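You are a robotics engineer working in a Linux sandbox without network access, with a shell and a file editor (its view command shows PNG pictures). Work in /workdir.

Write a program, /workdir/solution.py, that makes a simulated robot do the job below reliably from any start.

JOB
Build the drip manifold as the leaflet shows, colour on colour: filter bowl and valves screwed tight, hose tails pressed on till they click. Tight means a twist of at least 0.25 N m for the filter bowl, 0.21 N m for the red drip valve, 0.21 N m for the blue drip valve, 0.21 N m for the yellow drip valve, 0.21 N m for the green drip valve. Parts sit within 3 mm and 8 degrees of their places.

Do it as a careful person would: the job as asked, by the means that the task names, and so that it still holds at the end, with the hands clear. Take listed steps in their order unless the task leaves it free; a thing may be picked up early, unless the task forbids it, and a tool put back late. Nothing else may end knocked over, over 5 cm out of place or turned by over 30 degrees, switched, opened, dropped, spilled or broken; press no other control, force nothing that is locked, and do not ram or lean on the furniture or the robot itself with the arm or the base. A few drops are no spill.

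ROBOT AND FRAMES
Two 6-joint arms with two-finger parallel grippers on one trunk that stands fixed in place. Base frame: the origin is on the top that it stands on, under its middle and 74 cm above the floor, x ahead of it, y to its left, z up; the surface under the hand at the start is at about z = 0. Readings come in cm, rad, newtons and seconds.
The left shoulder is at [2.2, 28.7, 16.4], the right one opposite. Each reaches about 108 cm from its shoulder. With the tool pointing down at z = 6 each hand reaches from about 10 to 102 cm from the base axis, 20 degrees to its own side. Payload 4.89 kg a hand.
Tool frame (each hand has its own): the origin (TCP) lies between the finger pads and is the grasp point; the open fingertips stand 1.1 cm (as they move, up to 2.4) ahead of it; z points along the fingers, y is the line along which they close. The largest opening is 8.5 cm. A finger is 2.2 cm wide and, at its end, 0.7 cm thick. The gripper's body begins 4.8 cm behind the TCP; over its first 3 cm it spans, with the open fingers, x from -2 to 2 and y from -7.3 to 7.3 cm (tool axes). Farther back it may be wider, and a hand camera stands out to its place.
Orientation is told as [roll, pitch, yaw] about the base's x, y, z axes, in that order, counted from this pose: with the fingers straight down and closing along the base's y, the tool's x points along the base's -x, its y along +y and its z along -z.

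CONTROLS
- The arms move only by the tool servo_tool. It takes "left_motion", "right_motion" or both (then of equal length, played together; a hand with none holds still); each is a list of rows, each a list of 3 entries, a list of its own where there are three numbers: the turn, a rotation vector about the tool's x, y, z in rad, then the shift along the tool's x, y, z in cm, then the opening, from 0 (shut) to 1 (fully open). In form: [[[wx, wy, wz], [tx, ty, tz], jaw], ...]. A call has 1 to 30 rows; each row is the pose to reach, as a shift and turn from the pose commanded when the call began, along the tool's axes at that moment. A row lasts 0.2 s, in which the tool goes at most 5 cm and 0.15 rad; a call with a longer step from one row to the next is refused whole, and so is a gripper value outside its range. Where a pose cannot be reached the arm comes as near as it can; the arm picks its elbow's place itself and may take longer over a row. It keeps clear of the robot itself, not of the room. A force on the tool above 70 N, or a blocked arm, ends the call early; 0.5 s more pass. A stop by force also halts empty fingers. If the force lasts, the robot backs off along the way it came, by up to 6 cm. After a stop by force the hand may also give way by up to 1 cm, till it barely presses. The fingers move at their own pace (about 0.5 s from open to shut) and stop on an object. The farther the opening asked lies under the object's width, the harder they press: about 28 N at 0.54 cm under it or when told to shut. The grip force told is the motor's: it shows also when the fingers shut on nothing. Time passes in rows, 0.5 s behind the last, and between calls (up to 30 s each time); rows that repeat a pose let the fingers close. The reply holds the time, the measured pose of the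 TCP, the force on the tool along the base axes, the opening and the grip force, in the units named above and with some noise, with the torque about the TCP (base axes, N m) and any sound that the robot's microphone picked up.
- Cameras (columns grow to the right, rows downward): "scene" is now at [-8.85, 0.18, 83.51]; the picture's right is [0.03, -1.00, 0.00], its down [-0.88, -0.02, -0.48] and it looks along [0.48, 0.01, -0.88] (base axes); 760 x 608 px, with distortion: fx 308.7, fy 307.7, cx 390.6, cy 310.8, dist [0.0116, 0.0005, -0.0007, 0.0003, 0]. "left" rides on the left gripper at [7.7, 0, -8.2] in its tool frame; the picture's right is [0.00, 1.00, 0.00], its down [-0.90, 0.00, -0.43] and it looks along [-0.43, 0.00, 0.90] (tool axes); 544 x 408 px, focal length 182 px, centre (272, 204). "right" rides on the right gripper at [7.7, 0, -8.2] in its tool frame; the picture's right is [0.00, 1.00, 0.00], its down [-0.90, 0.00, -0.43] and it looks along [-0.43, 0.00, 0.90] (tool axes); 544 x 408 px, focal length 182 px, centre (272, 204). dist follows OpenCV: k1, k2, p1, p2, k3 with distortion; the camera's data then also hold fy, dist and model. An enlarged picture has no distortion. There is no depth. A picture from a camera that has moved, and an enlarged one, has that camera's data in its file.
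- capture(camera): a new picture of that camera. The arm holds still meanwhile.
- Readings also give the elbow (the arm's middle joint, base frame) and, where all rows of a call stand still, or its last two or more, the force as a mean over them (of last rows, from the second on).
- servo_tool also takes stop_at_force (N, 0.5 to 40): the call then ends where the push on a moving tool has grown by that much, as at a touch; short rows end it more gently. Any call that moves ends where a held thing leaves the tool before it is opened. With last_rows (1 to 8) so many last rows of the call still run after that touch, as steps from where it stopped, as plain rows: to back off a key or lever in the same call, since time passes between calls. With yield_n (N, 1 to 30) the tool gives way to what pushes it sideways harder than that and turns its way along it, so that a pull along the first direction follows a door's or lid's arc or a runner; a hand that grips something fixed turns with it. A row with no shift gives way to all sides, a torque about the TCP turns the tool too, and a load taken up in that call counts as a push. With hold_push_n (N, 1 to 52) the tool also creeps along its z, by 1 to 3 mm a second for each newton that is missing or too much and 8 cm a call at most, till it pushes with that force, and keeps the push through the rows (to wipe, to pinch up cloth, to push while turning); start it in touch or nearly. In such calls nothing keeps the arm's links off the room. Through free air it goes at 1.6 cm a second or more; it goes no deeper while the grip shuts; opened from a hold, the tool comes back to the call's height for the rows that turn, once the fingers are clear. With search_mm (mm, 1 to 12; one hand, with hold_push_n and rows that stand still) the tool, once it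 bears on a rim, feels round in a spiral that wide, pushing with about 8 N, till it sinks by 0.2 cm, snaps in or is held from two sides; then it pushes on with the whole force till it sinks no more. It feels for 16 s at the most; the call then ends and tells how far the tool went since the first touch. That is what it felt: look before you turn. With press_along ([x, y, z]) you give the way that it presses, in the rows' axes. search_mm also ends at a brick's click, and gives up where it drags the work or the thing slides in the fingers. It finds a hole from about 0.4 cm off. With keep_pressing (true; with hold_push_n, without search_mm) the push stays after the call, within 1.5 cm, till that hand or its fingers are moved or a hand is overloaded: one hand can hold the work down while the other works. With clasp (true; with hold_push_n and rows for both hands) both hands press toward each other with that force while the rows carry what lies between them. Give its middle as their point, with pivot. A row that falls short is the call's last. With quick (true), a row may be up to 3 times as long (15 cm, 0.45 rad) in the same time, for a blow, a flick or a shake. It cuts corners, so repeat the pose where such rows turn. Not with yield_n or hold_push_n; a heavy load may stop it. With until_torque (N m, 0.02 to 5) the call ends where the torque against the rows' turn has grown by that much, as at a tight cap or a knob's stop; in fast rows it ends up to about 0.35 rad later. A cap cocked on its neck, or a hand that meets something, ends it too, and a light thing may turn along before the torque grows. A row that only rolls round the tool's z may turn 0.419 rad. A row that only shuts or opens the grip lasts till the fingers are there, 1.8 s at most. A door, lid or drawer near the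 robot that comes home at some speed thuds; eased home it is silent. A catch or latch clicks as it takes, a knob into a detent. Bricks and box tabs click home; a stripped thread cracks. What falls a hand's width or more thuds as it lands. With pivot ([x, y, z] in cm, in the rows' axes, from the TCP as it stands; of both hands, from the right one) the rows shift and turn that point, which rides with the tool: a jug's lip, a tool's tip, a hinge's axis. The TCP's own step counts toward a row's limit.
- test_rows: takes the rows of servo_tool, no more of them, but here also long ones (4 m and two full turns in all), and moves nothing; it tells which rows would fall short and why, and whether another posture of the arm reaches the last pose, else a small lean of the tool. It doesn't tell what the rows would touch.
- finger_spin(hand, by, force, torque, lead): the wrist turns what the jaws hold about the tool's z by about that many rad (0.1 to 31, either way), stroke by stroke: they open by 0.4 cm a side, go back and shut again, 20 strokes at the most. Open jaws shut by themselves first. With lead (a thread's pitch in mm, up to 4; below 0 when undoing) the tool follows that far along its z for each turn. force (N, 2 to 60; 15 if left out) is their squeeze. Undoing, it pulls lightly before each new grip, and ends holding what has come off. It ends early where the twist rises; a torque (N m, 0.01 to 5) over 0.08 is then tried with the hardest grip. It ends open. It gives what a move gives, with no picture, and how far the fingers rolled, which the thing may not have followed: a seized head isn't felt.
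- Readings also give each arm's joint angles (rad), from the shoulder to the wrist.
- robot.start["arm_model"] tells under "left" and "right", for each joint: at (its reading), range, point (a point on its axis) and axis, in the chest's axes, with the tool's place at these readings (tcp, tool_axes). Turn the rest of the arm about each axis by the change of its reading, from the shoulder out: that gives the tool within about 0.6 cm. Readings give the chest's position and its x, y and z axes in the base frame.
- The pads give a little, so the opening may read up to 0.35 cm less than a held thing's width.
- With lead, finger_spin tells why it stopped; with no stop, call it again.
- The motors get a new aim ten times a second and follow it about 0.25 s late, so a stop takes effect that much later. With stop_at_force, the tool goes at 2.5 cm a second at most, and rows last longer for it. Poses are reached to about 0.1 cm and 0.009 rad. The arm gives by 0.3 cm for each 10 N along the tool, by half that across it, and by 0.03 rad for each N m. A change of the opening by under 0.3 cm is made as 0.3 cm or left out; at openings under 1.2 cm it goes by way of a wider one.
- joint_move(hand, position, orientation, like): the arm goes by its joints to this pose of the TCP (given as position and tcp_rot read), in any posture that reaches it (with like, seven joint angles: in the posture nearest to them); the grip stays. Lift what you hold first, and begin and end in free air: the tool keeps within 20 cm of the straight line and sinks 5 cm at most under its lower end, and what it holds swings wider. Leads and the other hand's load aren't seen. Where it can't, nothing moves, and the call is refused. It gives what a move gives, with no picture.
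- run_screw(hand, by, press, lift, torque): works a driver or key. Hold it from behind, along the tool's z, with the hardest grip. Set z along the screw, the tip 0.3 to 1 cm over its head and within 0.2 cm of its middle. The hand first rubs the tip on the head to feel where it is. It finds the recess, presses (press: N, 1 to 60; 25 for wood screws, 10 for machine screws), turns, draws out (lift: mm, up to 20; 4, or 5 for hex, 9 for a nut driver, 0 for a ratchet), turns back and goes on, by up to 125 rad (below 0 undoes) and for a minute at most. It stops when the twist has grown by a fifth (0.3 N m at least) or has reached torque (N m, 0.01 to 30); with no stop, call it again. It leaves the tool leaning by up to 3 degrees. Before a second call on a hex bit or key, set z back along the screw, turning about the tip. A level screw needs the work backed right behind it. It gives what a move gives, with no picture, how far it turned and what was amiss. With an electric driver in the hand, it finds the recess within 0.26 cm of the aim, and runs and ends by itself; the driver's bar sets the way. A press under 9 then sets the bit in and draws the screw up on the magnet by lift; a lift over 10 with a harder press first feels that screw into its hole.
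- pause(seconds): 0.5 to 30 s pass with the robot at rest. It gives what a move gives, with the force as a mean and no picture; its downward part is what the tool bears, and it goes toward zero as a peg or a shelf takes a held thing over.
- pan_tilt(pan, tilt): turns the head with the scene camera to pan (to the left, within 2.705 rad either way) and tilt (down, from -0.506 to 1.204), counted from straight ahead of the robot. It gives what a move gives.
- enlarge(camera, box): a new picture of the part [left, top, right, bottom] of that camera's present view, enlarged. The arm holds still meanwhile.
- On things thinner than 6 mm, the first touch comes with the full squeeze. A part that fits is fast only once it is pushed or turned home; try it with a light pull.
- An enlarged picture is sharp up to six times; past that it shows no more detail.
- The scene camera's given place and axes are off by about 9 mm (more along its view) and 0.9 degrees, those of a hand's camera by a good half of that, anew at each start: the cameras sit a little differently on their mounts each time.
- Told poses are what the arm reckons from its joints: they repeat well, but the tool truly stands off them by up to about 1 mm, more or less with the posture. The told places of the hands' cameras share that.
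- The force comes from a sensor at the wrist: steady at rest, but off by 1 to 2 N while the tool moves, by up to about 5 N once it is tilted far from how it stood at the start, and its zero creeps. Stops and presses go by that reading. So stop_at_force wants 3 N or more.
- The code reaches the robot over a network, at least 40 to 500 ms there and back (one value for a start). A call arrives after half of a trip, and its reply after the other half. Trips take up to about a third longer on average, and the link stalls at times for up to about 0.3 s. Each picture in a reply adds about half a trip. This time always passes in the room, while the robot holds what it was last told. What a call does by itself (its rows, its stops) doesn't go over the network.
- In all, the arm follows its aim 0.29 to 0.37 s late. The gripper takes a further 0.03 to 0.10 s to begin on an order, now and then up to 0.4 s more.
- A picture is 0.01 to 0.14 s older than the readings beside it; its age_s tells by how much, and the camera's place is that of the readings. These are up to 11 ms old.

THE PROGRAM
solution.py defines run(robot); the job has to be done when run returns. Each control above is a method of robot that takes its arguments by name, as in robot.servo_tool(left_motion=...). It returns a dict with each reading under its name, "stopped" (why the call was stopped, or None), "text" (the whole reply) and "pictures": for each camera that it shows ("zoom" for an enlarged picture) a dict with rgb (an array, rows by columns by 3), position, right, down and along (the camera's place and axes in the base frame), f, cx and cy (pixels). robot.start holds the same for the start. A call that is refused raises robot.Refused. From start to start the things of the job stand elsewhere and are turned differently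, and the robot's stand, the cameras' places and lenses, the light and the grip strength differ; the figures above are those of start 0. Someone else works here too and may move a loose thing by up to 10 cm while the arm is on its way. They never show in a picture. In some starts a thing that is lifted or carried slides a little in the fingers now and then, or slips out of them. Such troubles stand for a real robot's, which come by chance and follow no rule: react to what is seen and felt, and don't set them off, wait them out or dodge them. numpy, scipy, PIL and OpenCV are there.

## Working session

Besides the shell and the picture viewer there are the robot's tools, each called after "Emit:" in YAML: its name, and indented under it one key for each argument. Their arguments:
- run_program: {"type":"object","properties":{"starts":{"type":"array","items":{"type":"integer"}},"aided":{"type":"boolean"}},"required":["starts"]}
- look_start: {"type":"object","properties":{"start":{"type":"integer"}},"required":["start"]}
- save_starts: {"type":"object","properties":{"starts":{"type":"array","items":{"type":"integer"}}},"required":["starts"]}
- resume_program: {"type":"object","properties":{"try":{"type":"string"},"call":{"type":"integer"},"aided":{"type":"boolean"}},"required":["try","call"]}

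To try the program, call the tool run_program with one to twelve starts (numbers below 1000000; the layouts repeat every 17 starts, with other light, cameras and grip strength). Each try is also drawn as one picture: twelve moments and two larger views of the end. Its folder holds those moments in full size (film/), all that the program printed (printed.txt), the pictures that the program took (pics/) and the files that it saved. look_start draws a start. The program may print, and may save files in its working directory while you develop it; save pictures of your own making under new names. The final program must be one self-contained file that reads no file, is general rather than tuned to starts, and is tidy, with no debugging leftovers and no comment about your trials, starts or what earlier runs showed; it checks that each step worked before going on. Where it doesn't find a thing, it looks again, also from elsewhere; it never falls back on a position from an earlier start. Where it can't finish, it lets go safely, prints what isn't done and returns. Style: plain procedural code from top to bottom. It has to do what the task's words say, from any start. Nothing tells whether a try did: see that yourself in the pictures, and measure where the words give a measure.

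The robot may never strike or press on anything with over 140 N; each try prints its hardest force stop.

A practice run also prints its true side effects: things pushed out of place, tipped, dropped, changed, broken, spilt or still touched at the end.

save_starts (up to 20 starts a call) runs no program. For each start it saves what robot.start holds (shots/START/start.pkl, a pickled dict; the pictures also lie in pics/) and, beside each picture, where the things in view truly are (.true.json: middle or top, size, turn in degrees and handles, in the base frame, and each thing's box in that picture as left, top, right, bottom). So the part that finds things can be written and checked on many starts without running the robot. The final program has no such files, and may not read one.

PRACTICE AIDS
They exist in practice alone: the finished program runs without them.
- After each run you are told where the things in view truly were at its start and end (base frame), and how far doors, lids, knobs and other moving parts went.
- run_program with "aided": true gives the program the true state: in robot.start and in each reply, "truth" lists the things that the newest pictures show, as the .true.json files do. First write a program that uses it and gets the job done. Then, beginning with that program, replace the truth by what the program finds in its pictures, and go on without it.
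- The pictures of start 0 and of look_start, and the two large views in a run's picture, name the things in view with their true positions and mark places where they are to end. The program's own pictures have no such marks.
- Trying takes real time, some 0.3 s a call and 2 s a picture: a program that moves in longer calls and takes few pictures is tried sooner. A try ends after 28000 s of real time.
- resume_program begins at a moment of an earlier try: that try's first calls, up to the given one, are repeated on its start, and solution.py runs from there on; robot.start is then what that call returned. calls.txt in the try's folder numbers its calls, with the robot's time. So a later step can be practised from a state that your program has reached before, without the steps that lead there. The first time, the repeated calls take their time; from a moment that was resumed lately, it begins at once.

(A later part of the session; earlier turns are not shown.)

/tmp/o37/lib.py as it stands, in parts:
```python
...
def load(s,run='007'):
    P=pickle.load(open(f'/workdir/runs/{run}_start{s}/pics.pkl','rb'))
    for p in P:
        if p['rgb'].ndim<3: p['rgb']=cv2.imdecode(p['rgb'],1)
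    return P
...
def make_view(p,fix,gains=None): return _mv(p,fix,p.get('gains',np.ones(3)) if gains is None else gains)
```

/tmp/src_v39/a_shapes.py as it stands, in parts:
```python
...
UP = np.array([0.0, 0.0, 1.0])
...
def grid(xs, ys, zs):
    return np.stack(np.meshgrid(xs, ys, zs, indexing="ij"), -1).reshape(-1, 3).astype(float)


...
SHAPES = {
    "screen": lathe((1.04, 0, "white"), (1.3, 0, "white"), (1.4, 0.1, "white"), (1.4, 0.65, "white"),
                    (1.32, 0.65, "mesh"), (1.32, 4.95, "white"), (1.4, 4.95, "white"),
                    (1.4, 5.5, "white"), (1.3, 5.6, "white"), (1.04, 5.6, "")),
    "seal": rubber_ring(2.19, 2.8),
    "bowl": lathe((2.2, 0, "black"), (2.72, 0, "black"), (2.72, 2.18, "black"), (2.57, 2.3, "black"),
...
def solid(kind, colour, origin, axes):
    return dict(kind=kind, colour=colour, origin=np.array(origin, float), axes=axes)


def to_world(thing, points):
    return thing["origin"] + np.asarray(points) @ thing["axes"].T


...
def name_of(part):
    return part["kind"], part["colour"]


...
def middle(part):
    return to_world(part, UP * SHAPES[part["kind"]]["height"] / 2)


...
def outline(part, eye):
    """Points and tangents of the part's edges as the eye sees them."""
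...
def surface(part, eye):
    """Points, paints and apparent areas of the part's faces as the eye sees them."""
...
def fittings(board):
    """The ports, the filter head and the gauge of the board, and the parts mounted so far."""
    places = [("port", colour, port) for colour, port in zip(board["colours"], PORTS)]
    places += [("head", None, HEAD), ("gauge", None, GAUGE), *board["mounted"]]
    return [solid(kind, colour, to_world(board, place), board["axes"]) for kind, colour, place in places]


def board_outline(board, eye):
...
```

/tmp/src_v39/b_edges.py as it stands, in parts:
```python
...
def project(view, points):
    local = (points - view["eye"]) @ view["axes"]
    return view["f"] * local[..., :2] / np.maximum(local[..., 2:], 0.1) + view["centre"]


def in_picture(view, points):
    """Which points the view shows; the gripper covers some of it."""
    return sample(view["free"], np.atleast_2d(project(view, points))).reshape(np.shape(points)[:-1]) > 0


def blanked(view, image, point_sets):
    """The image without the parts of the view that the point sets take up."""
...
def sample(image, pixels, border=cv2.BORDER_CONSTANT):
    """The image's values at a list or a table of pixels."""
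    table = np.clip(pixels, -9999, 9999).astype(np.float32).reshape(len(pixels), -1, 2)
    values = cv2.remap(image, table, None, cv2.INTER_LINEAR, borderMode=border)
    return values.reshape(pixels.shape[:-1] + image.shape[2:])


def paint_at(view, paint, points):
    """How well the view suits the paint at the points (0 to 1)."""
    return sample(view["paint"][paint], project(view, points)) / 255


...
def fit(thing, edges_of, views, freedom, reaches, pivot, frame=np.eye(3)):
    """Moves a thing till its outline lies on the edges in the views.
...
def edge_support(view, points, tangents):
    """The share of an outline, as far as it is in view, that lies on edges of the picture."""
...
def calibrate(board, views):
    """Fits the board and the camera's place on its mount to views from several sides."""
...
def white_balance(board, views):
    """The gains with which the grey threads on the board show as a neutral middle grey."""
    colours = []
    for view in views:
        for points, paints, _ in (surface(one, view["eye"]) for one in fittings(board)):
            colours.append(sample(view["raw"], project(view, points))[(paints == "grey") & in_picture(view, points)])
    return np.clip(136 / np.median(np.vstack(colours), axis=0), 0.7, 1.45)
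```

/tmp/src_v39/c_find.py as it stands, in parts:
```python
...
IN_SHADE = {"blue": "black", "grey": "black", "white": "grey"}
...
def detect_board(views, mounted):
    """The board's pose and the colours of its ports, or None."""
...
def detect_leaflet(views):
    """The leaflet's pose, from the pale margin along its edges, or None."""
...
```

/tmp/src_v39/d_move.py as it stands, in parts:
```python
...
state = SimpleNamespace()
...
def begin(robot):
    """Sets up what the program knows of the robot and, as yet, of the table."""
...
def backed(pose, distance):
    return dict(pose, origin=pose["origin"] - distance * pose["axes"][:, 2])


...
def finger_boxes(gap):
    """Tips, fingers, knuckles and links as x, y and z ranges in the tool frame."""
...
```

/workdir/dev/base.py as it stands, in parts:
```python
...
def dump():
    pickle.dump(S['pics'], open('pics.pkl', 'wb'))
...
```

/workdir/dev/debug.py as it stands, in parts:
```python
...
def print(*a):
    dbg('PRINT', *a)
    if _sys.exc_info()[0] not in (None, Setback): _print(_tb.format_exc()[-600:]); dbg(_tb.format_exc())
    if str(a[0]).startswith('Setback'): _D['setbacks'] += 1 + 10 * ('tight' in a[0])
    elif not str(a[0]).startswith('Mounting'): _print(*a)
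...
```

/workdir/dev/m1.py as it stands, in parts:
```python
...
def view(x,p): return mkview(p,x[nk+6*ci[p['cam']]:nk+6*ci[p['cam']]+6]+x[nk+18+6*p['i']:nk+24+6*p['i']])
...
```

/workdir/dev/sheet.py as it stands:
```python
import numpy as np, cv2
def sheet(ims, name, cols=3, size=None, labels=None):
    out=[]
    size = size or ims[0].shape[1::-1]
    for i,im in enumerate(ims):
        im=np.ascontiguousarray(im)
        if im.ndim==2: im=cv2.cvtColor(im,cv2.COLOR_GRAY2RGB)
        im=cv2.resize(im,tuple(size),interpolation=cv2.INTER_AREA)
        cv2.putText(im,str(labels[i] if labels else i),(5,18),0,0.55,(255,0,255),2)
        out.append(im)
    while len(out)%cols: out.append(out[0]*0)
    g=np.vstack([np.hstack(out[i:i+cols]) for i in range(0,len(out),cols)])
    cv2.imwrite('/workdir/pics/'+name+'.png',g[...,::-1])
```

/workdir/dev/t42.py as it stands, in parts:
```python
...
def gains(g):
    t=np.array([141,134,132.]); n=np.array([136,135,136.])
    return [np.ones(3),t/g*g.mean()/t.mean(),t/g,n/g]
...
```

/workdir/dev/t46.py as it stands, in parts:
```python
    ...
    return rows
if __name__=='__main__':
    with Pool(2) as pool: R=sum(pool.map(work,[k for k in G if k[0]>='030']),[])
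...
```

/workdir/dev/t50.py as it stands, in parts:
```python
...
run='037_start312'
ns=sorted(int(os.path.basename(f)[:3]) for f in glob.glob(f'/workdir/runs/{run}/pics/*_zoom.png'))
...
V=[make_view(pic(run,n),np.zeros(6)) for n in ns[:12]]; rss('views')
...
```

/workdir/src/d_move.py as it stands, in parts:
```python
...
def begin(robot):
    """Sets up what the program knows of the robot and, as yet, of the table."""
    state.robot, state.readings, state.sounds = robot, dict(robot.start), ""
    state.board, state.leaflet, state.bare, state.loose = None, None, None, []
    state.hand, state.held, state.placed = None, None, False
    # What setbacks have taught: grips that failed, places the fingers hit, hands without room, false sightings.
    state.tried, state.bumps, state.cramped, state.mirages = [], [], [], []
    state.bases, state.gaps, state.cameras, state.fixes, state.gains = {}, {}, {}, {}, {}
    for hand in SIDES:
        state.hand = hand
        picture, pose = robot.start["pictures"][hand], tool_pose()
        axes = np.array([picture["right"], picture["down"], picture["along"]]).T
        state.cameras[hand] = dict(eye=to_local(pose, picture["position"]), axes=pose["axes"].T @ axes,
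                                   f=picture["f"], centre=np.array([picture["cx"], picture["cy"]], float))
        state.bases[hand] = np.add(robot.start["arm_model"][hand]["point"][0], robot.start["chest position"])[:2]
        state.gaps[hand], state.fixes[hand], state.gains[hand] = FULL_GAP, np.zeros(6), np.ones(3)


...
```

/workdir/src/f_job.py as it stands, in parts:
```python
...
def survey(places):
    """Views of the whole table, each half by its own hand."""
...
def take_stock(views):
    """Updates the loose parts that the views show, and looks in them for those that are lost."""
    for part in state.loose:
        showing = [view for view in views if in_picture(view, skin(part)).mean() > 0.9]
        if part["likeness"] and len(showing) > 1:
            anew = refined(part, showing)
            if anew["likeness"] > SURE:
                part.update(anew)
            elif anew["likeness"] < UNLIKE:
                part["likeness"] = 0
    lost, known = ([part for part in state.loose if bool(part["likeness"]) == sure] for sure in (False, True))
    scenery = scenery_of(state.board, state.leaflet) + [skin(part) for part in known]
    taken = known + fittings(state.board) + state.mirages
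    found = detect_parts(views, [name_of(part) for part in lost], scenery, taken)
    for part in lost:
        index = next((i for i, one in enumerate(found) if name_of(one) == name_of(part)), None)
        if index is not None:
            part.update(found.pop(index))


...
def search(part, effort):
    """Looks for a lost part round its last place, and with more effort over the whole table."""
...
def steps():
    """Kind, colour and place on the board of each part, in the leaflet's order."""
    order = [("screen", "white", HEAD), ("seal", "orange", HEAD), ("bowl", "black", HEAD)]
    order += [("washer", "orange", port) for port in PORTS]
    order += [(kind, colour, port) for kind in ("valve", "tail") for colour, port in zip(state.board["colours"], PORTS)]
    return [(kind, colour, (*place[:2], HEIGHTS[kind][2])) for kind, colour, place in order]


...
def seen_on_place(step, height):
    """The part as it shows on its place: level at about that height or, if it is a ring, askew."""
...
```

View /workdir/pics/a.png

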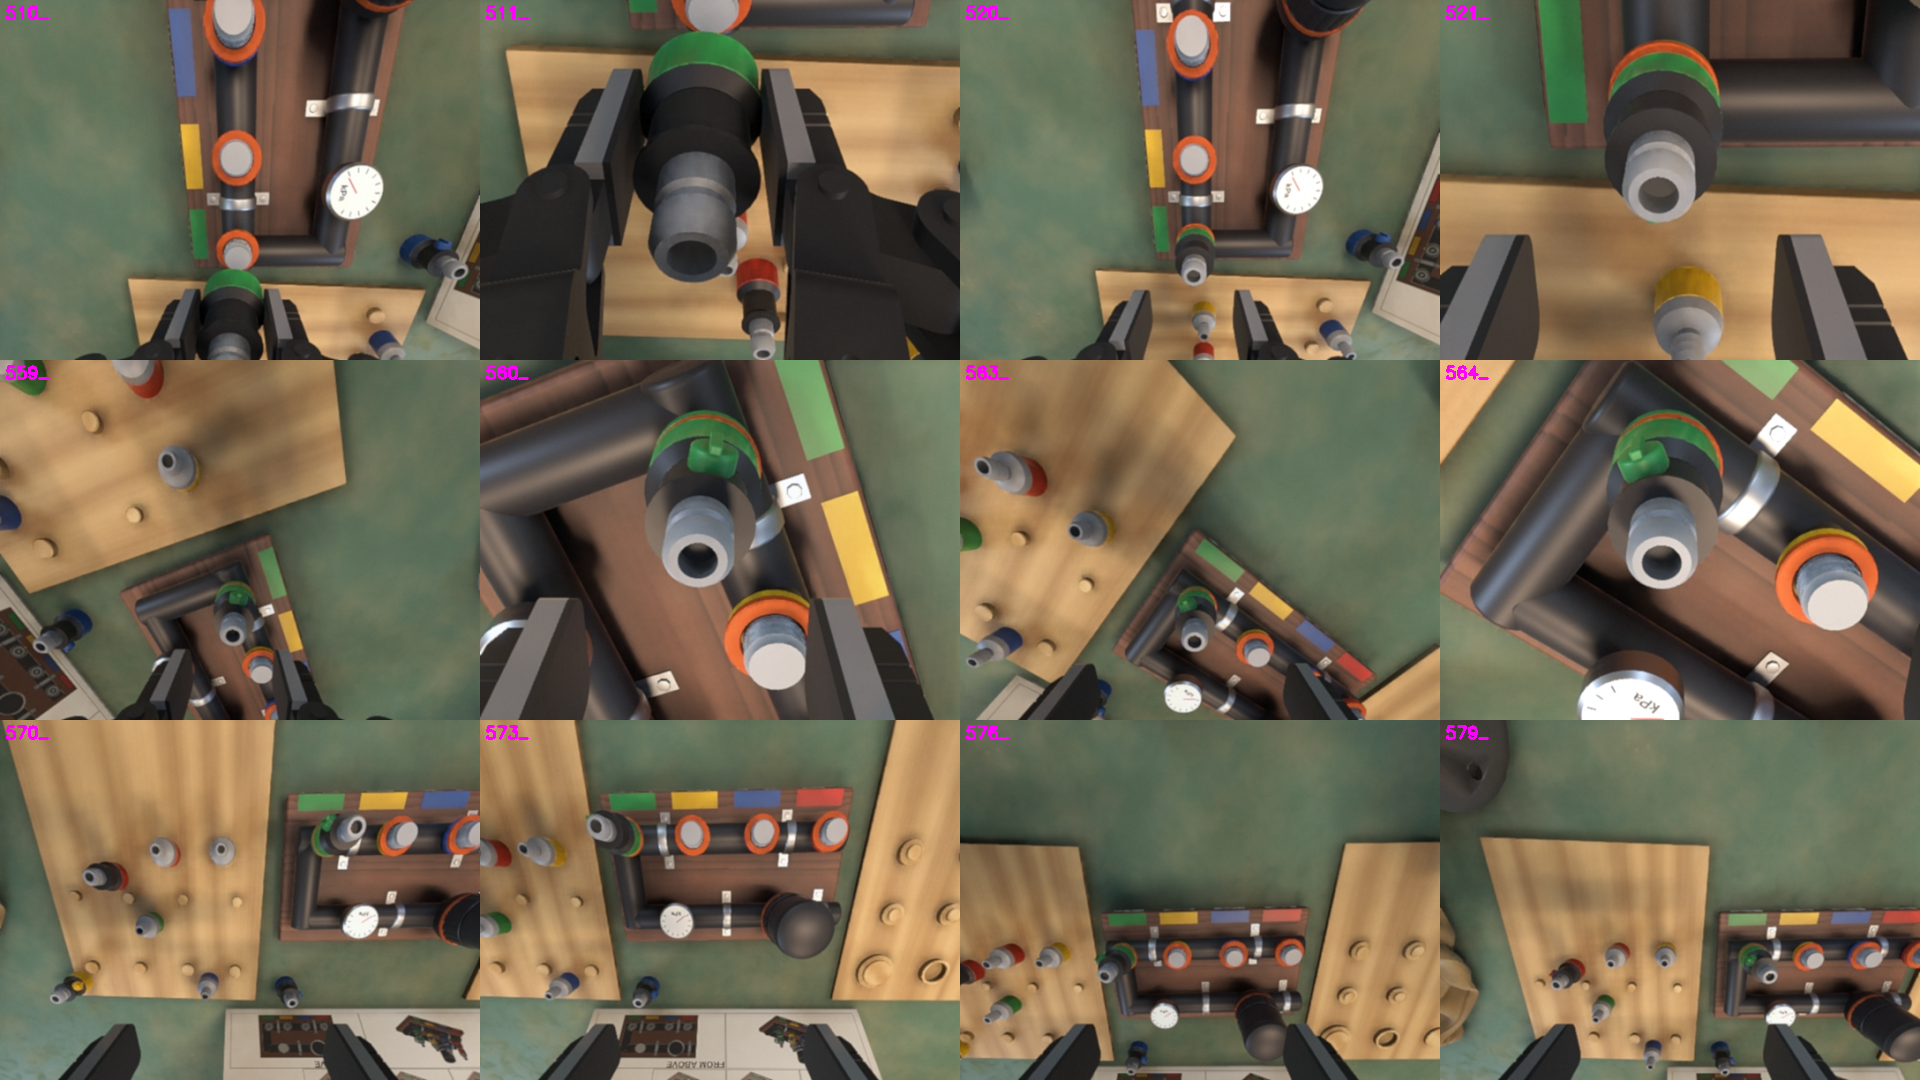

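```bash
cd /workdir/dev; cat > t52.py <<'E'
from lib import *
import lib, json, os
def pic(run,n):
    f=f'/workdir/runs/{run}/pics/{n:03d}_zoom'; return dict(json.load(open(f+'.json')),rgb=cv2.imread(f+'.png')[...,::-1])
def parts(view,part):
    points, paints, areas = surface(part, view["eye"]); out={'edge':round(edge_support(view, *outline(part, view["eye"])),2)}
    for paint in set(paints) & set(view["paint"]):
        face = points[paints == paint]; shown = areas[paints == paint] * in_picture(view, face)
        suits = np.maximum(paint_at(view, paint, face), paint_at(view, IN_SHADE.get(paint, paint), face) / 3)
        out[str(paint)]=(round(float((suits @ shown + 0.15) / (shown.sum() + 0.2)),2),np.median(sample(view['rgb'],project(view,face)),0).round())
    return out
if __name__=='__main__':
    run='040_start334'
    ns=sorted(int(os.path.basename(f).split('_')[0]) for f in glob.glob(f'/workdir/runs/{run}/pics/*_zoom.png'))
    start=pickle.load(open('/workdir/shots/0/start.pkl','rb')); begin(SimpleNamespace(start=start))
    for h,k in (('left',12),('right',15)):
        W=[make_view(pic(run,n),np.zeros(6)) for n in ns[k:k+3]]
        state.board,state.fixes[h],sup=calibrate(detect_board(W[-1:],[]) or state.board,W); state.gains[h]=white_balance(state.board,W); print(sup,state.fixes[h],state.gains[h])
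    state.board['mounted']=steps()[:7]; step=steps()[7]
    lib.command=lambda *a,**k:None
    for group,hh in (((520,521),7.1),((559,560),6.6),((563,564),6.6)):
        it=iter(group); V=[]
        def lk(*a): V.append(make_view(pic(run,next(it)),state.fixes['right'],state.gains['right'])); return V[-1]
        lib.look=lib.look_at=lk
        p=seen_on_place(step,hh); print(state.board['origin'],np.degrees(np.arctan2(state.board['axes'][1,0],state.board['axes'][0,0])),edge_support(V[0],*board_outline(state.board,V[0]['eye'])),p['origin'],p['likeness'],parts(V[-1],p))
E
python3 t52.py; cd ..; for k in valve tail bowl screen seal washer; do echo $k $(grep -h "SEEN_ON_PLACE [a-z]* $k" runs/03[026]_*/log.txt | sed 's/.*like \([0-9.]*\).*/\1/' | sort -n | head -14) n=$(grep -h "SEEN_ON_PLACE [a-z]* $k" runs/03[026]_*/log.txt | wc -l); done
```

```text
0.9387998221866739 [ 0.162 -0.121  0.661  0.007  0.     0.001] [1.007 1.03  1.015]
0.931589865020334 [ 0.412  0.649  0.668 -0.002 -0.001 -0.002] [1.106 1.225 1.402]
[32.159  2.081  0.   ] 0.9163662718605193 0.8478731577785787 [28.934 -7.878  7.121] 0.9161757973056935 {'edge': 0.92, 'green': (0.85, array([ 74., 140.,  84.], dtype=float32)), 'black': (0.77, array([62., 66., 73.], dtype=float32)), 'grey': (0.88, array([169., 180., 201.], dtype=float32))}
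[32.014  1.775  0.   ] 1.1859979008944173 0.6309448084781838 [28.833 -8.187  6.606] 0.3065219432083412 {'edge': 0.89, 'green': (0.9, array([ 70., 138.,  89.], dtype=float32)), 'black': (0.37, array([65., 80., 85.], dtype=float32)), 'grey': (0.41, array([130., 153., 190.], dtype=float32))}
[32.022  1.761  0.   ] 1.0207868602605605 0.6351910854084484 [28.818 -8.194  6.636] 0.28793832674665387 {'edge': 0.92, 'green': (0.85, array([ 71., 144.,  92.], dtype=float32)), 'black': (0.31, array([70., 89., 91.], dtype=float32)), 'grey': (0.44, array([144., 167., 203.], dtype=float32))}
valve 0.79 0.81 0.81 0.81 0.82 0.82 0.82 0.82 0.82 0.83 0.83 0.83 0.83 0.83 n=288
tail 0.79 0.80 0.80 0.80 0.80 0.80 0.80 0.80 0.80 0.81 0.81 0.81 0.81 0.81 n=284
bowl 0.83 0.84 0.85 0.85 0.86 0.86 0.86 0.86 0.87 0.87 0.87 0.87 0.87 0.87 n=72
screen 0.77 0.78 0.79 0.79 0.79 0.79 0.80 0.80 0.80 0.80 0.81 0.81 0.81 0.81 n=36
seal 0.72 0.76 0.76 0.79 0.79 0.79 0.79 0.79 0.79 0.80 0.80 0.80 0.81 0.81 n=72
washer 0.77 0.79 0.80 0.82 0.83 0.83 0.85 0.85 0.86 0.86 0.86 0.86 0.87 0.87 n=144
```

```bash
cd /workdir/dev; for f in t43 t44 t45 t46; do echo "## $f"; cat $f.py; done; ls -la *.pkl /tmp/*.pkl; ls -d ../runs/0{29,30,31,32,33,34,35,36}_* | xargs -n1 basename | tr '\n' ' '
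```

```text
## t43
# survey regression with/without white balance
from lib import *
from multiprocessing import Pool
G=pickle.load(open('/tmp/grey.pkl','rb'))
start=pickle.load(open('/workdir/shots/0/start.pkl','rb'))
def work(k):
    run,s=k; P=pickle.load(open(f'/workdir/runs/{run}_start{s}/pics.pkl','rb'))
    idx=[i for i,p in enumerate(P) if 'calibrate' in p['tag']]; nxt=P[idx[-1]+1]; fix={p['cam']:p['fix'] for p in P}; P=P[:idx[-1]+1]
    for p in P: p['rgb']=cv2.imdecode(p['rgb'],1)
    T=truths(P); txt=f'{run} {s}'; res=[]
    gains={h:white_balance(nxt['board'],[make_view(P[i],fix[h]) for i in idx if P[i]['cam']==h]) for h in SIDES}
    for wb in (0,1):
        begin(SimpleNamespace(start=start)); state.board=nxt['board']
        V=[]
        for p in P[:12]:
            v=make_view(p,fix[p['cam']],gains[p['cam']] if wb else np.ones(3))
            v['free']=blanked(v,v['free'],[to_world(p['tool'],grid(*r)) for r in finger_boxes(p['gap'])]); V.append(v)
        if wb:
            state.leaflet=detect_leaflet(V)
            if not state.leaflet: txt+=' NOLEAF'; state.leaflet=nxt['leaflet']
            txt+=f" leaf {np.linalg.norm(state.leaflet['origin']-nxt['leaflet']['origin']):.1f}"
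            state.loose=[dict(solid(k_,c,-50*UP,np.eye(3)),likeness=0) for k_,c,_ in steps()]; take_stock(V)
        else: state.loose=nxt['loose']
        bare=bare_table(V); bad=[]
        for p in state.loose:
            ts=[t for t in T if kc(t['name'])==name_of(p)]
            e=min([np.linalg.norm(middle(p)-t['centre']) for t in ts] or [0])
            if e>0.7: bad.append(f"{p['colour'][0]}{p['kind'][:2]}{e:.1f}")
        L=[p['likeness'] for p in state.loose]
        txt+=f" | min {min(L):.2f} mean {np.mean(L):.2f} bare {bare.sum()*0.04:.0f} {bad}"; res.append(np.packbits(bare))
    print(txt,flush=True); return k,res
if __name__=='__main__':
    ks=[k for k in G if k[0]<'030' or k[1] in '119 156 164 160 142 112 151 162 155'.split()]
    with Pool(2) as pool: pickle.dump(dict(pool.map(work,ks,1)),open('/tmp/bare.pkl','wb'))
## t44
from lib import *
B=pickle.load(open('/tmp/bare.pkl','rb')); ims=[];lab=[]
for k in [('031','119'),('036','156'),('036','164'),('036','160'),('032','142'),('030','112'),('032','151'),('036','162'),('036','155')]:
    a,b=(np.unpackbits(x).reshape(500,800) for x in B[k])
    ims.append(np.ascontiguousarray(np.dstack([b*255,a*255,a*b*255]).astype(np.uint8)[::-1,::-1])); lab.append(' '.join(k))
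sheet(ims,'a',3,(480,300),lab)
for run,s in (('036','155'),('036','172'),('032','138'),('031','135'),('032','152')):
    P=pickle.load(open(f'/workdir/runs/{run}_start{s}/pics.pkl','rb')); L=P[-1]['leaflet']; print(run,s,L['origin'],np.degrees(np.arctan2(L['axes'][1,0],L['axes'][0,0])))
## t45
from lib import *
import re,collections
D=collections.defaultdict(list)
for f in sorted(glob.glob('/workdir/runs/03[026]_*/log.txt')):
    k=f.split('/')[-2]
    for l in open(f):
        m=re.search(r'\] (SEEN_ON_PLACE|LOCATE|CHECK_GRIP) (\w+) (\w+) mid .* like (\S+) ERR \[(.*?)\]',l)
        if m:
            e=np.array(m[5].split(),float); D[m[1],m[3],'exy'].append((np.hypot(*e[:2]),k)); D[m[1],m[3],'ez'].append((e[2],k))
            if m[1]!='CHECK_GRIP': D[m[1],m[3],'like'].append((float(m[4]),k))
        m=re.search(r'\] (CHECK_BOARD|CALIBRATE) .*support (\S+)',l)
        if m: D[m[1],].append((float(m[2]),k))
        m=re.search(r'\] TIGHTEN (\S+)',l)
        if m: D['T',].append((float(m[1]),k))
for k in sorted(D):
    v=sorted(D[k]); a=np.array([x[0] for x in v]); print(k,len(a),np.percentile(a,[0,2,50,98,100]).round(2),v[0][1],v[-1][1])
## t46
from lib import *
import re
from multiprocessing import Pool
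G=pickle.load(open('/tmp/grey.pkl','rb'))
def work(k):
    run,s=k; d=f'/workdir/runs/{run}_start{s}'; P={p['n']:p for p in pickle.load(open(d+'/pics.pkl','rb'))}; rows=[]
    for l in open(d+'/log.txt'):
        m=re.search(r'\[(\d+) .*\] SEEN_ON_PLACE (\w+) (\w+) mid \[(.*?)\] tilt (\S+) like (\S+)',l)
        if not m or float(m[5])>3: continue
        p=P[int(m[1])]; part=solid(m[3],m[2],np.array(m[4].split(),float)-UP*SHAPES[m[3]]['height']/2,np.eye(3))
        part['beside']=[o for o in fittings(p['board']) if np.linalg.norm(o['origin'][:2]-part['origin'][:2])<1]
        im=cv2.imdecode(p['rgb'],1); r=[]
        for g in (np.ones(3),136/G[k][p['cam']]):
            v=make_view(dict(p,rgb=im),p['fix'],g); v['free']=blanked(v,v['free'],[to_world(p['tool'],grid(*x)) for x in finger_boxes(p['gap'])]); r.append(likeness(v,part))
        rows.append((name_of(part),r,k,p['n']))
    return rows
if __name__=='__main__':
    with Pool(2) as pool: R=sum(pool.map(work,[k for k in G if k[0]>='030']),[])
    for n in sorted({r[0] for r in R}):
        Q=[r for r in R if r[0]==n]; a=np.array([r[1] for r in Q]); print(n,len(a),a.min(0).round(2),np.percentile(a,5,axis=0).round(2),a.mean(0).round(2),Q[a[:,1].argmin()][2:])
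-rw-r--r-- 1 agent agent  3204244 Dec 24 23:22 /tmp/bare.pkl
-rw-r--r-- 1 agent agent     8406 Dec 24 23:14 /tmp/grey.pkl
-rw-r--r-- 1 agent agent    45207 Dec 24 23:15 /tmp/wb.pkl
-rw-r--r-- 1 agent agent    20902 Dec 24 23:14 /tmp/white.pkl
-rw-r--r-- 1 agent agent    69494 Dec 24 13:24 cand0.pkl
-rw-r--r-- 1 agent agent    67853 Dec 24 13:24 cand1.pkl
-rw-r--r-- 1 agent agent  1929116 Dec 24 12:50 col.pkl
-rw-r--r-- 1 agent agent  6791786 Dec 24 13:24 feat.pkl
-rw-r--r-- 1 agent agent     4374 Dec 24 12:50 fix.pkl
-rw-r--r-- 1 agent agent     6389 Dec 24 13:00 fix9.pkl
-rw-r--r-- 1 agent agent 14769157 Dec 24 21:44 noroom.pkl
-rw-r--r-- 1 agent agent  6253441 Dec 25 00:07 s312.pkl
-rw-r--r-- 1 agent agent  6253455 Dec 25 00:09 s312old.pkl
-rw-r--r-- 1 agent agent  4842799 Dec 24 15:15 w10.pkl
-rw-r--r-- 1 agent agent    68034 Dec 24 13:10 w9.pkl
029_start71 029_start73 029_start75 029_start78 029_start79 029_start80 029_start81 029_start82 029_start85 029_start86 029_start87 029_start91 030_start105 030_start106 030_start107 030_start108 030_start109 030_start111 030_start112 030_start113 030_start114 030_start115 030_start116 030_start117 031_start119 031_start120 031_start121 031_start123 031_start124 031_start125 031_start127 031_start129 031_start131 031_start132 031_start134 031_start135 032_start136 032_start137 032_start138 032_start140 032_start142 032_start144 032_start146 032_start148 032_start149 032_start150 032_start151 032_start152 036_start155 036_start156 036_start157 036_start158 036_start160 036_start162 036_start164 036_start172 036_start174 036_start175 036_start177 036_start179 ls: cannot access '../runs/033_*': No such file or directory
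ls: cannot access '../runs/034_*': No such file or directory
ls: cannot access '../runs/035_*': No such file or directory
```

```bash
cd /workdir/dev; cat > t53.py <<'E'
# pixel data set: raw colours of the faces of correctly placed parts
from t52 import *
import re
from multiprocessing import Pool
G=pickle.load(open('/tmp/grey.pkl','rb'))
start=pickle.load(open('/workdir/shots/0/start.pkl','rb'))
def rec(v,part):
    points,paints,areas=surface(part,v['eye']); raw=cv2.GaussianBlur(np.float32(v['raw']),(0,0),0.8)
    return dict(edge=edge_support(v,*outline(part,v['eye'])),rgb=sample(raw,project(v,points)),paints=paints,w=areas*in_picture(v,points))
def work(k):
    run,s=k; d=f'/workdir/runs/{run}_start{s}'; rows=[]
    if run>='037':
        r=f'{run}_start{s}'; ns=sorted(int(os.path.basename(f).split('_')[0]) for f in glob.glob(d+'/pics/*_zoom.png')); begin(SimpleNamespace(start=start))
        for h,j in (('left',12),('right',15)):
            W=[make_view(pic(r,n),np.zeros(6)) for n in ns[j:j+3]]
            b=detect_board(W[-1:],[]) or state.board
            if not b: return []
            state.board,state.fixes[h],sup=calibrate(b,W); state.gains[h]=white_balance(state.board,W)
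        H=['right']*6+['left']*6; V=[make_view(pic(r,n),state.fixes[h],state.gains[h]) for n,h in zip(ns,H)]
        state.leaflet=detect_leaflet(V); state.loose=[dict(solid(k_,c,-50*UP,np.eye(3)),likeness=0) for k_,c,_ in steps()]
        if not state.leaflet: print(k,'NOLEAF'); return []
        take_stock(V); print(k,state.gains['left'].round(2),state.gains['right'].round(2),[(p['colour'][0]+p['kind'][:2],round(p['likeness'],2)) for p in state.loose if p['likeness']<0.72],flush=True)
        pickle.dump({a:b for a,b in vars(state).items() if a not in('robot','readings')},open(d+'/survey.pkl','wb'))
        for p in state.loose:
            if p['likeness']: rows.append(('survey',name_of(p),k,0,[dict(rec(v,p),g=state.gains[h]) for v,h in zip(V,H) if in_picture(v,middle(p))]))
        if s==334:
            for n,o in ((560,[28.833,-8.187,6.606]),(564,[28.818,-8.194,6.636])):
                rows.append(('place',('valve','green'),k,n,[dict(rec(make_view(pic(r,n),state.fixes['right']),solid('valve','green',o,np.eye(3))),g=state.gains['right'])]))
        return rows
    PL=pickle.load(open(d+'/pics.pkl','rb')); P={p['n']:i for i,p in enumerate(PL)}; lib.paint_maps,keep=(lambda rgb:None),lib.paint_maps
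    def R(p,part):
        v=make_view(dict(p,rgb=cv2.imdecode(p['rgb'],1)),p['fix']); v['free']=blanked(v,v['free'],[to_world(p['tool'],grid(*x)) for x in finger_boxes(p['gap'])])
        return dict(rec(v,part),g=np.clip(136/G[k][p['cam']],.7,1.45))
    for l in open(d+'/log.txt'):
        m=re.search(r'\[(\d+) .*\] SEEN_ON_PLACE (\w+) (\w+) mid \[(.*?)\] tilt (\S+) like (\S+)',l)
        if not m or float(m[5])>3 or float(m[6])<0.45: continue
        p=PL[P[int(m[1])]]; part=solid(m[3],m[2],np.array(m[4].split(),float)-UP*SHAPES[m[3]]['height']/2,np.eye(3))
        part['beside']=[o for o in fittings(p['board']) if np.linalg.norm(o['origin'][:2]-part['origin'][:2])<1]
        rows.append(('place',name_of(part),k,p['n'],[R(p,part)]))
    for i,p in enumerate(PL):
        if 'look_at<reach_round' in p['tag'] and 'inspect' in PL[i-1]['tag']:
            part=min(p['loose'],key=lambda q:np.linalg.norm(middle(q)-backed(p['tool'],-10)['origin']))
            rows.append(('inspect',name_of(part),k,p['n'],[R(q,part) for q in PL[i-2:i]]))
            anew=fit(part,outline,[make_view(dict(p,rgb=cv2.imdecode(p['rgb'],1)),p['fix'])],[0.4,0.4,0.03,1e-3,1e-3,1e-3],(0.4,0.2,0.1),middle(part))
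            rows.append(('last',name_of(part),k,p['n'],[R(p,anew)]))
    lib.paint_maps=keep
    return rows
if __name__=='__main__':
    ks=[k for k in G if k[0]>='030']+[(os.path.basename(d)[:3],int(d.split('start')[1])) for d in sorted(glob.glob('/workdir/runs/03[79]_*')+glob.glob('/workdir/runs/040_*'))]
    with Pool(2) as pool: R=sum(pool.map(work,ks,1),[])
    pickle.dump(R,open('/tmp/pix.pkl','wb')); print(len(R))
E
time OMP_NUM_THREADS=1 timeout 560 python3 t53.py
```

```text
('037', 306) [0.97 1.05 1.1 ] [0.99 1.07 1.11] []
('037', 308) [1.   1.01 0.96] [0.96 1.05 1.07] []
('037', 307) [1.15 1.13 1.1 ] [1.07 1.08 1.12] [('wsc', 0.7), ('gva', 0.71)]
('037', 310) [1.12 1.21 1.27] [1.03 1.21 1.45] [('wsc', 0.58)]
('037', 311) [1.11 1.15 1.28] [1.01 1.09 1.14] []
('037', 309) [0.89 0.96 1.01] [1.05 1.2  1.45] [('wsc', 0.53), ('rva', 0.66)]
('037', 312) [0.94 0.97 0.96] [1.04 1.13 1.15] [('gva', 0.68)]
('037', 313) [1.14 1.2  1.21] [1.12 1.25 1.28] []
('037', 314) [1.03 1.06 1.01] [0.96 0.89 0.83] []
('037', 316) [1.04 1.17 1.28] [0.84 0.91 0.92] []
('037', 317) [1.14 1.24 1.19] [0.99 1.09 1.11] []
('037', 315) [0.99 1.1  1.25] [1.11 1.21 1.42] [('wsc', 0.54)]
('039', 318) [0.98 1.04 1.06] [0.93 1.08 1.19] []
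('039', 319) [0.84 0.93 0.95] [0.78 0.87 0.93] [('yva', 0.57)]
('039', 320) [1.11 1.25 1.36] [0.93 0.99 0.99] []
('039', 321) [1.01 1.11 1.07] [0.92 1.06 1.15] []
('039', 322) [1.19 1.39 1.45] [1.05 1.18 1.2 ] []
('039', 323) [1.11 1.2  1.25] [1.09 1.15 1.2 ] []
('039', 325) [0.94 1.08 1.11] [0.96 1.02 1.04] []
('039', 324) [0.95 1.09 1.1 ] [0.81 0.88 0.91] []
('039', 326) [0.91 1.1  1.13] [1.11 1.15 1.18] []
('039', 327) [1.07 1.14 1.18] [1.25 1.37 1.45] []
('039', 329) [1.13 1.06 0.99] [1.13 1.24 1.41] [('gva', 0.59)]
('040', 330) [1.12 1.13 1.07] [1.   1.02 0.99] []
('039', 328) [1.02 1.14 1.17] [1.35 1.45 1.45] [('wsc', 0.53), ('rva', 0.59)]
('040', 332) [0.89 1.   1.05] [0.81 0.98 1.05] []
('040', 331) [1.2  1.37 1.42] [0.98 1.12 1.19] [('bva', 0.7), ('rva', 0.7), ('bta', 0.7)]
('040', 333) [0.96 1.03 1.02] [0.93 1.05 1.07] []
('040', 334) [1.01 1.03 1.01] [1.11 1.23 1.4 ] []
('040', 335) [1.06 1.12 1.1 ] [1.07 1.15 1.25] []
('040', 336) [1.18 1.3  1.36] [0.93 1.05 1.12] []
('040', 338) [1.03 1.15 1.18] [1.24 1.39 1.45] []
('040', 343) [1.42 1.45 1.45] [1.   1.13 1.2 ] []
('040', 345) [1.3  1.45 1.45] [0.96 1.04 1.01] []
('040', 346) [1.02 1.15 1.24] [0.96 1.08 1.23] [('gva', 0.66)]
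('040', 363) [0.94 0.99 1.01] [1.07 1.13 1.15] [('gva', 0.64)]
2555
real	6m27.926s
user	11m22.908s
sys	0m4.545s
```

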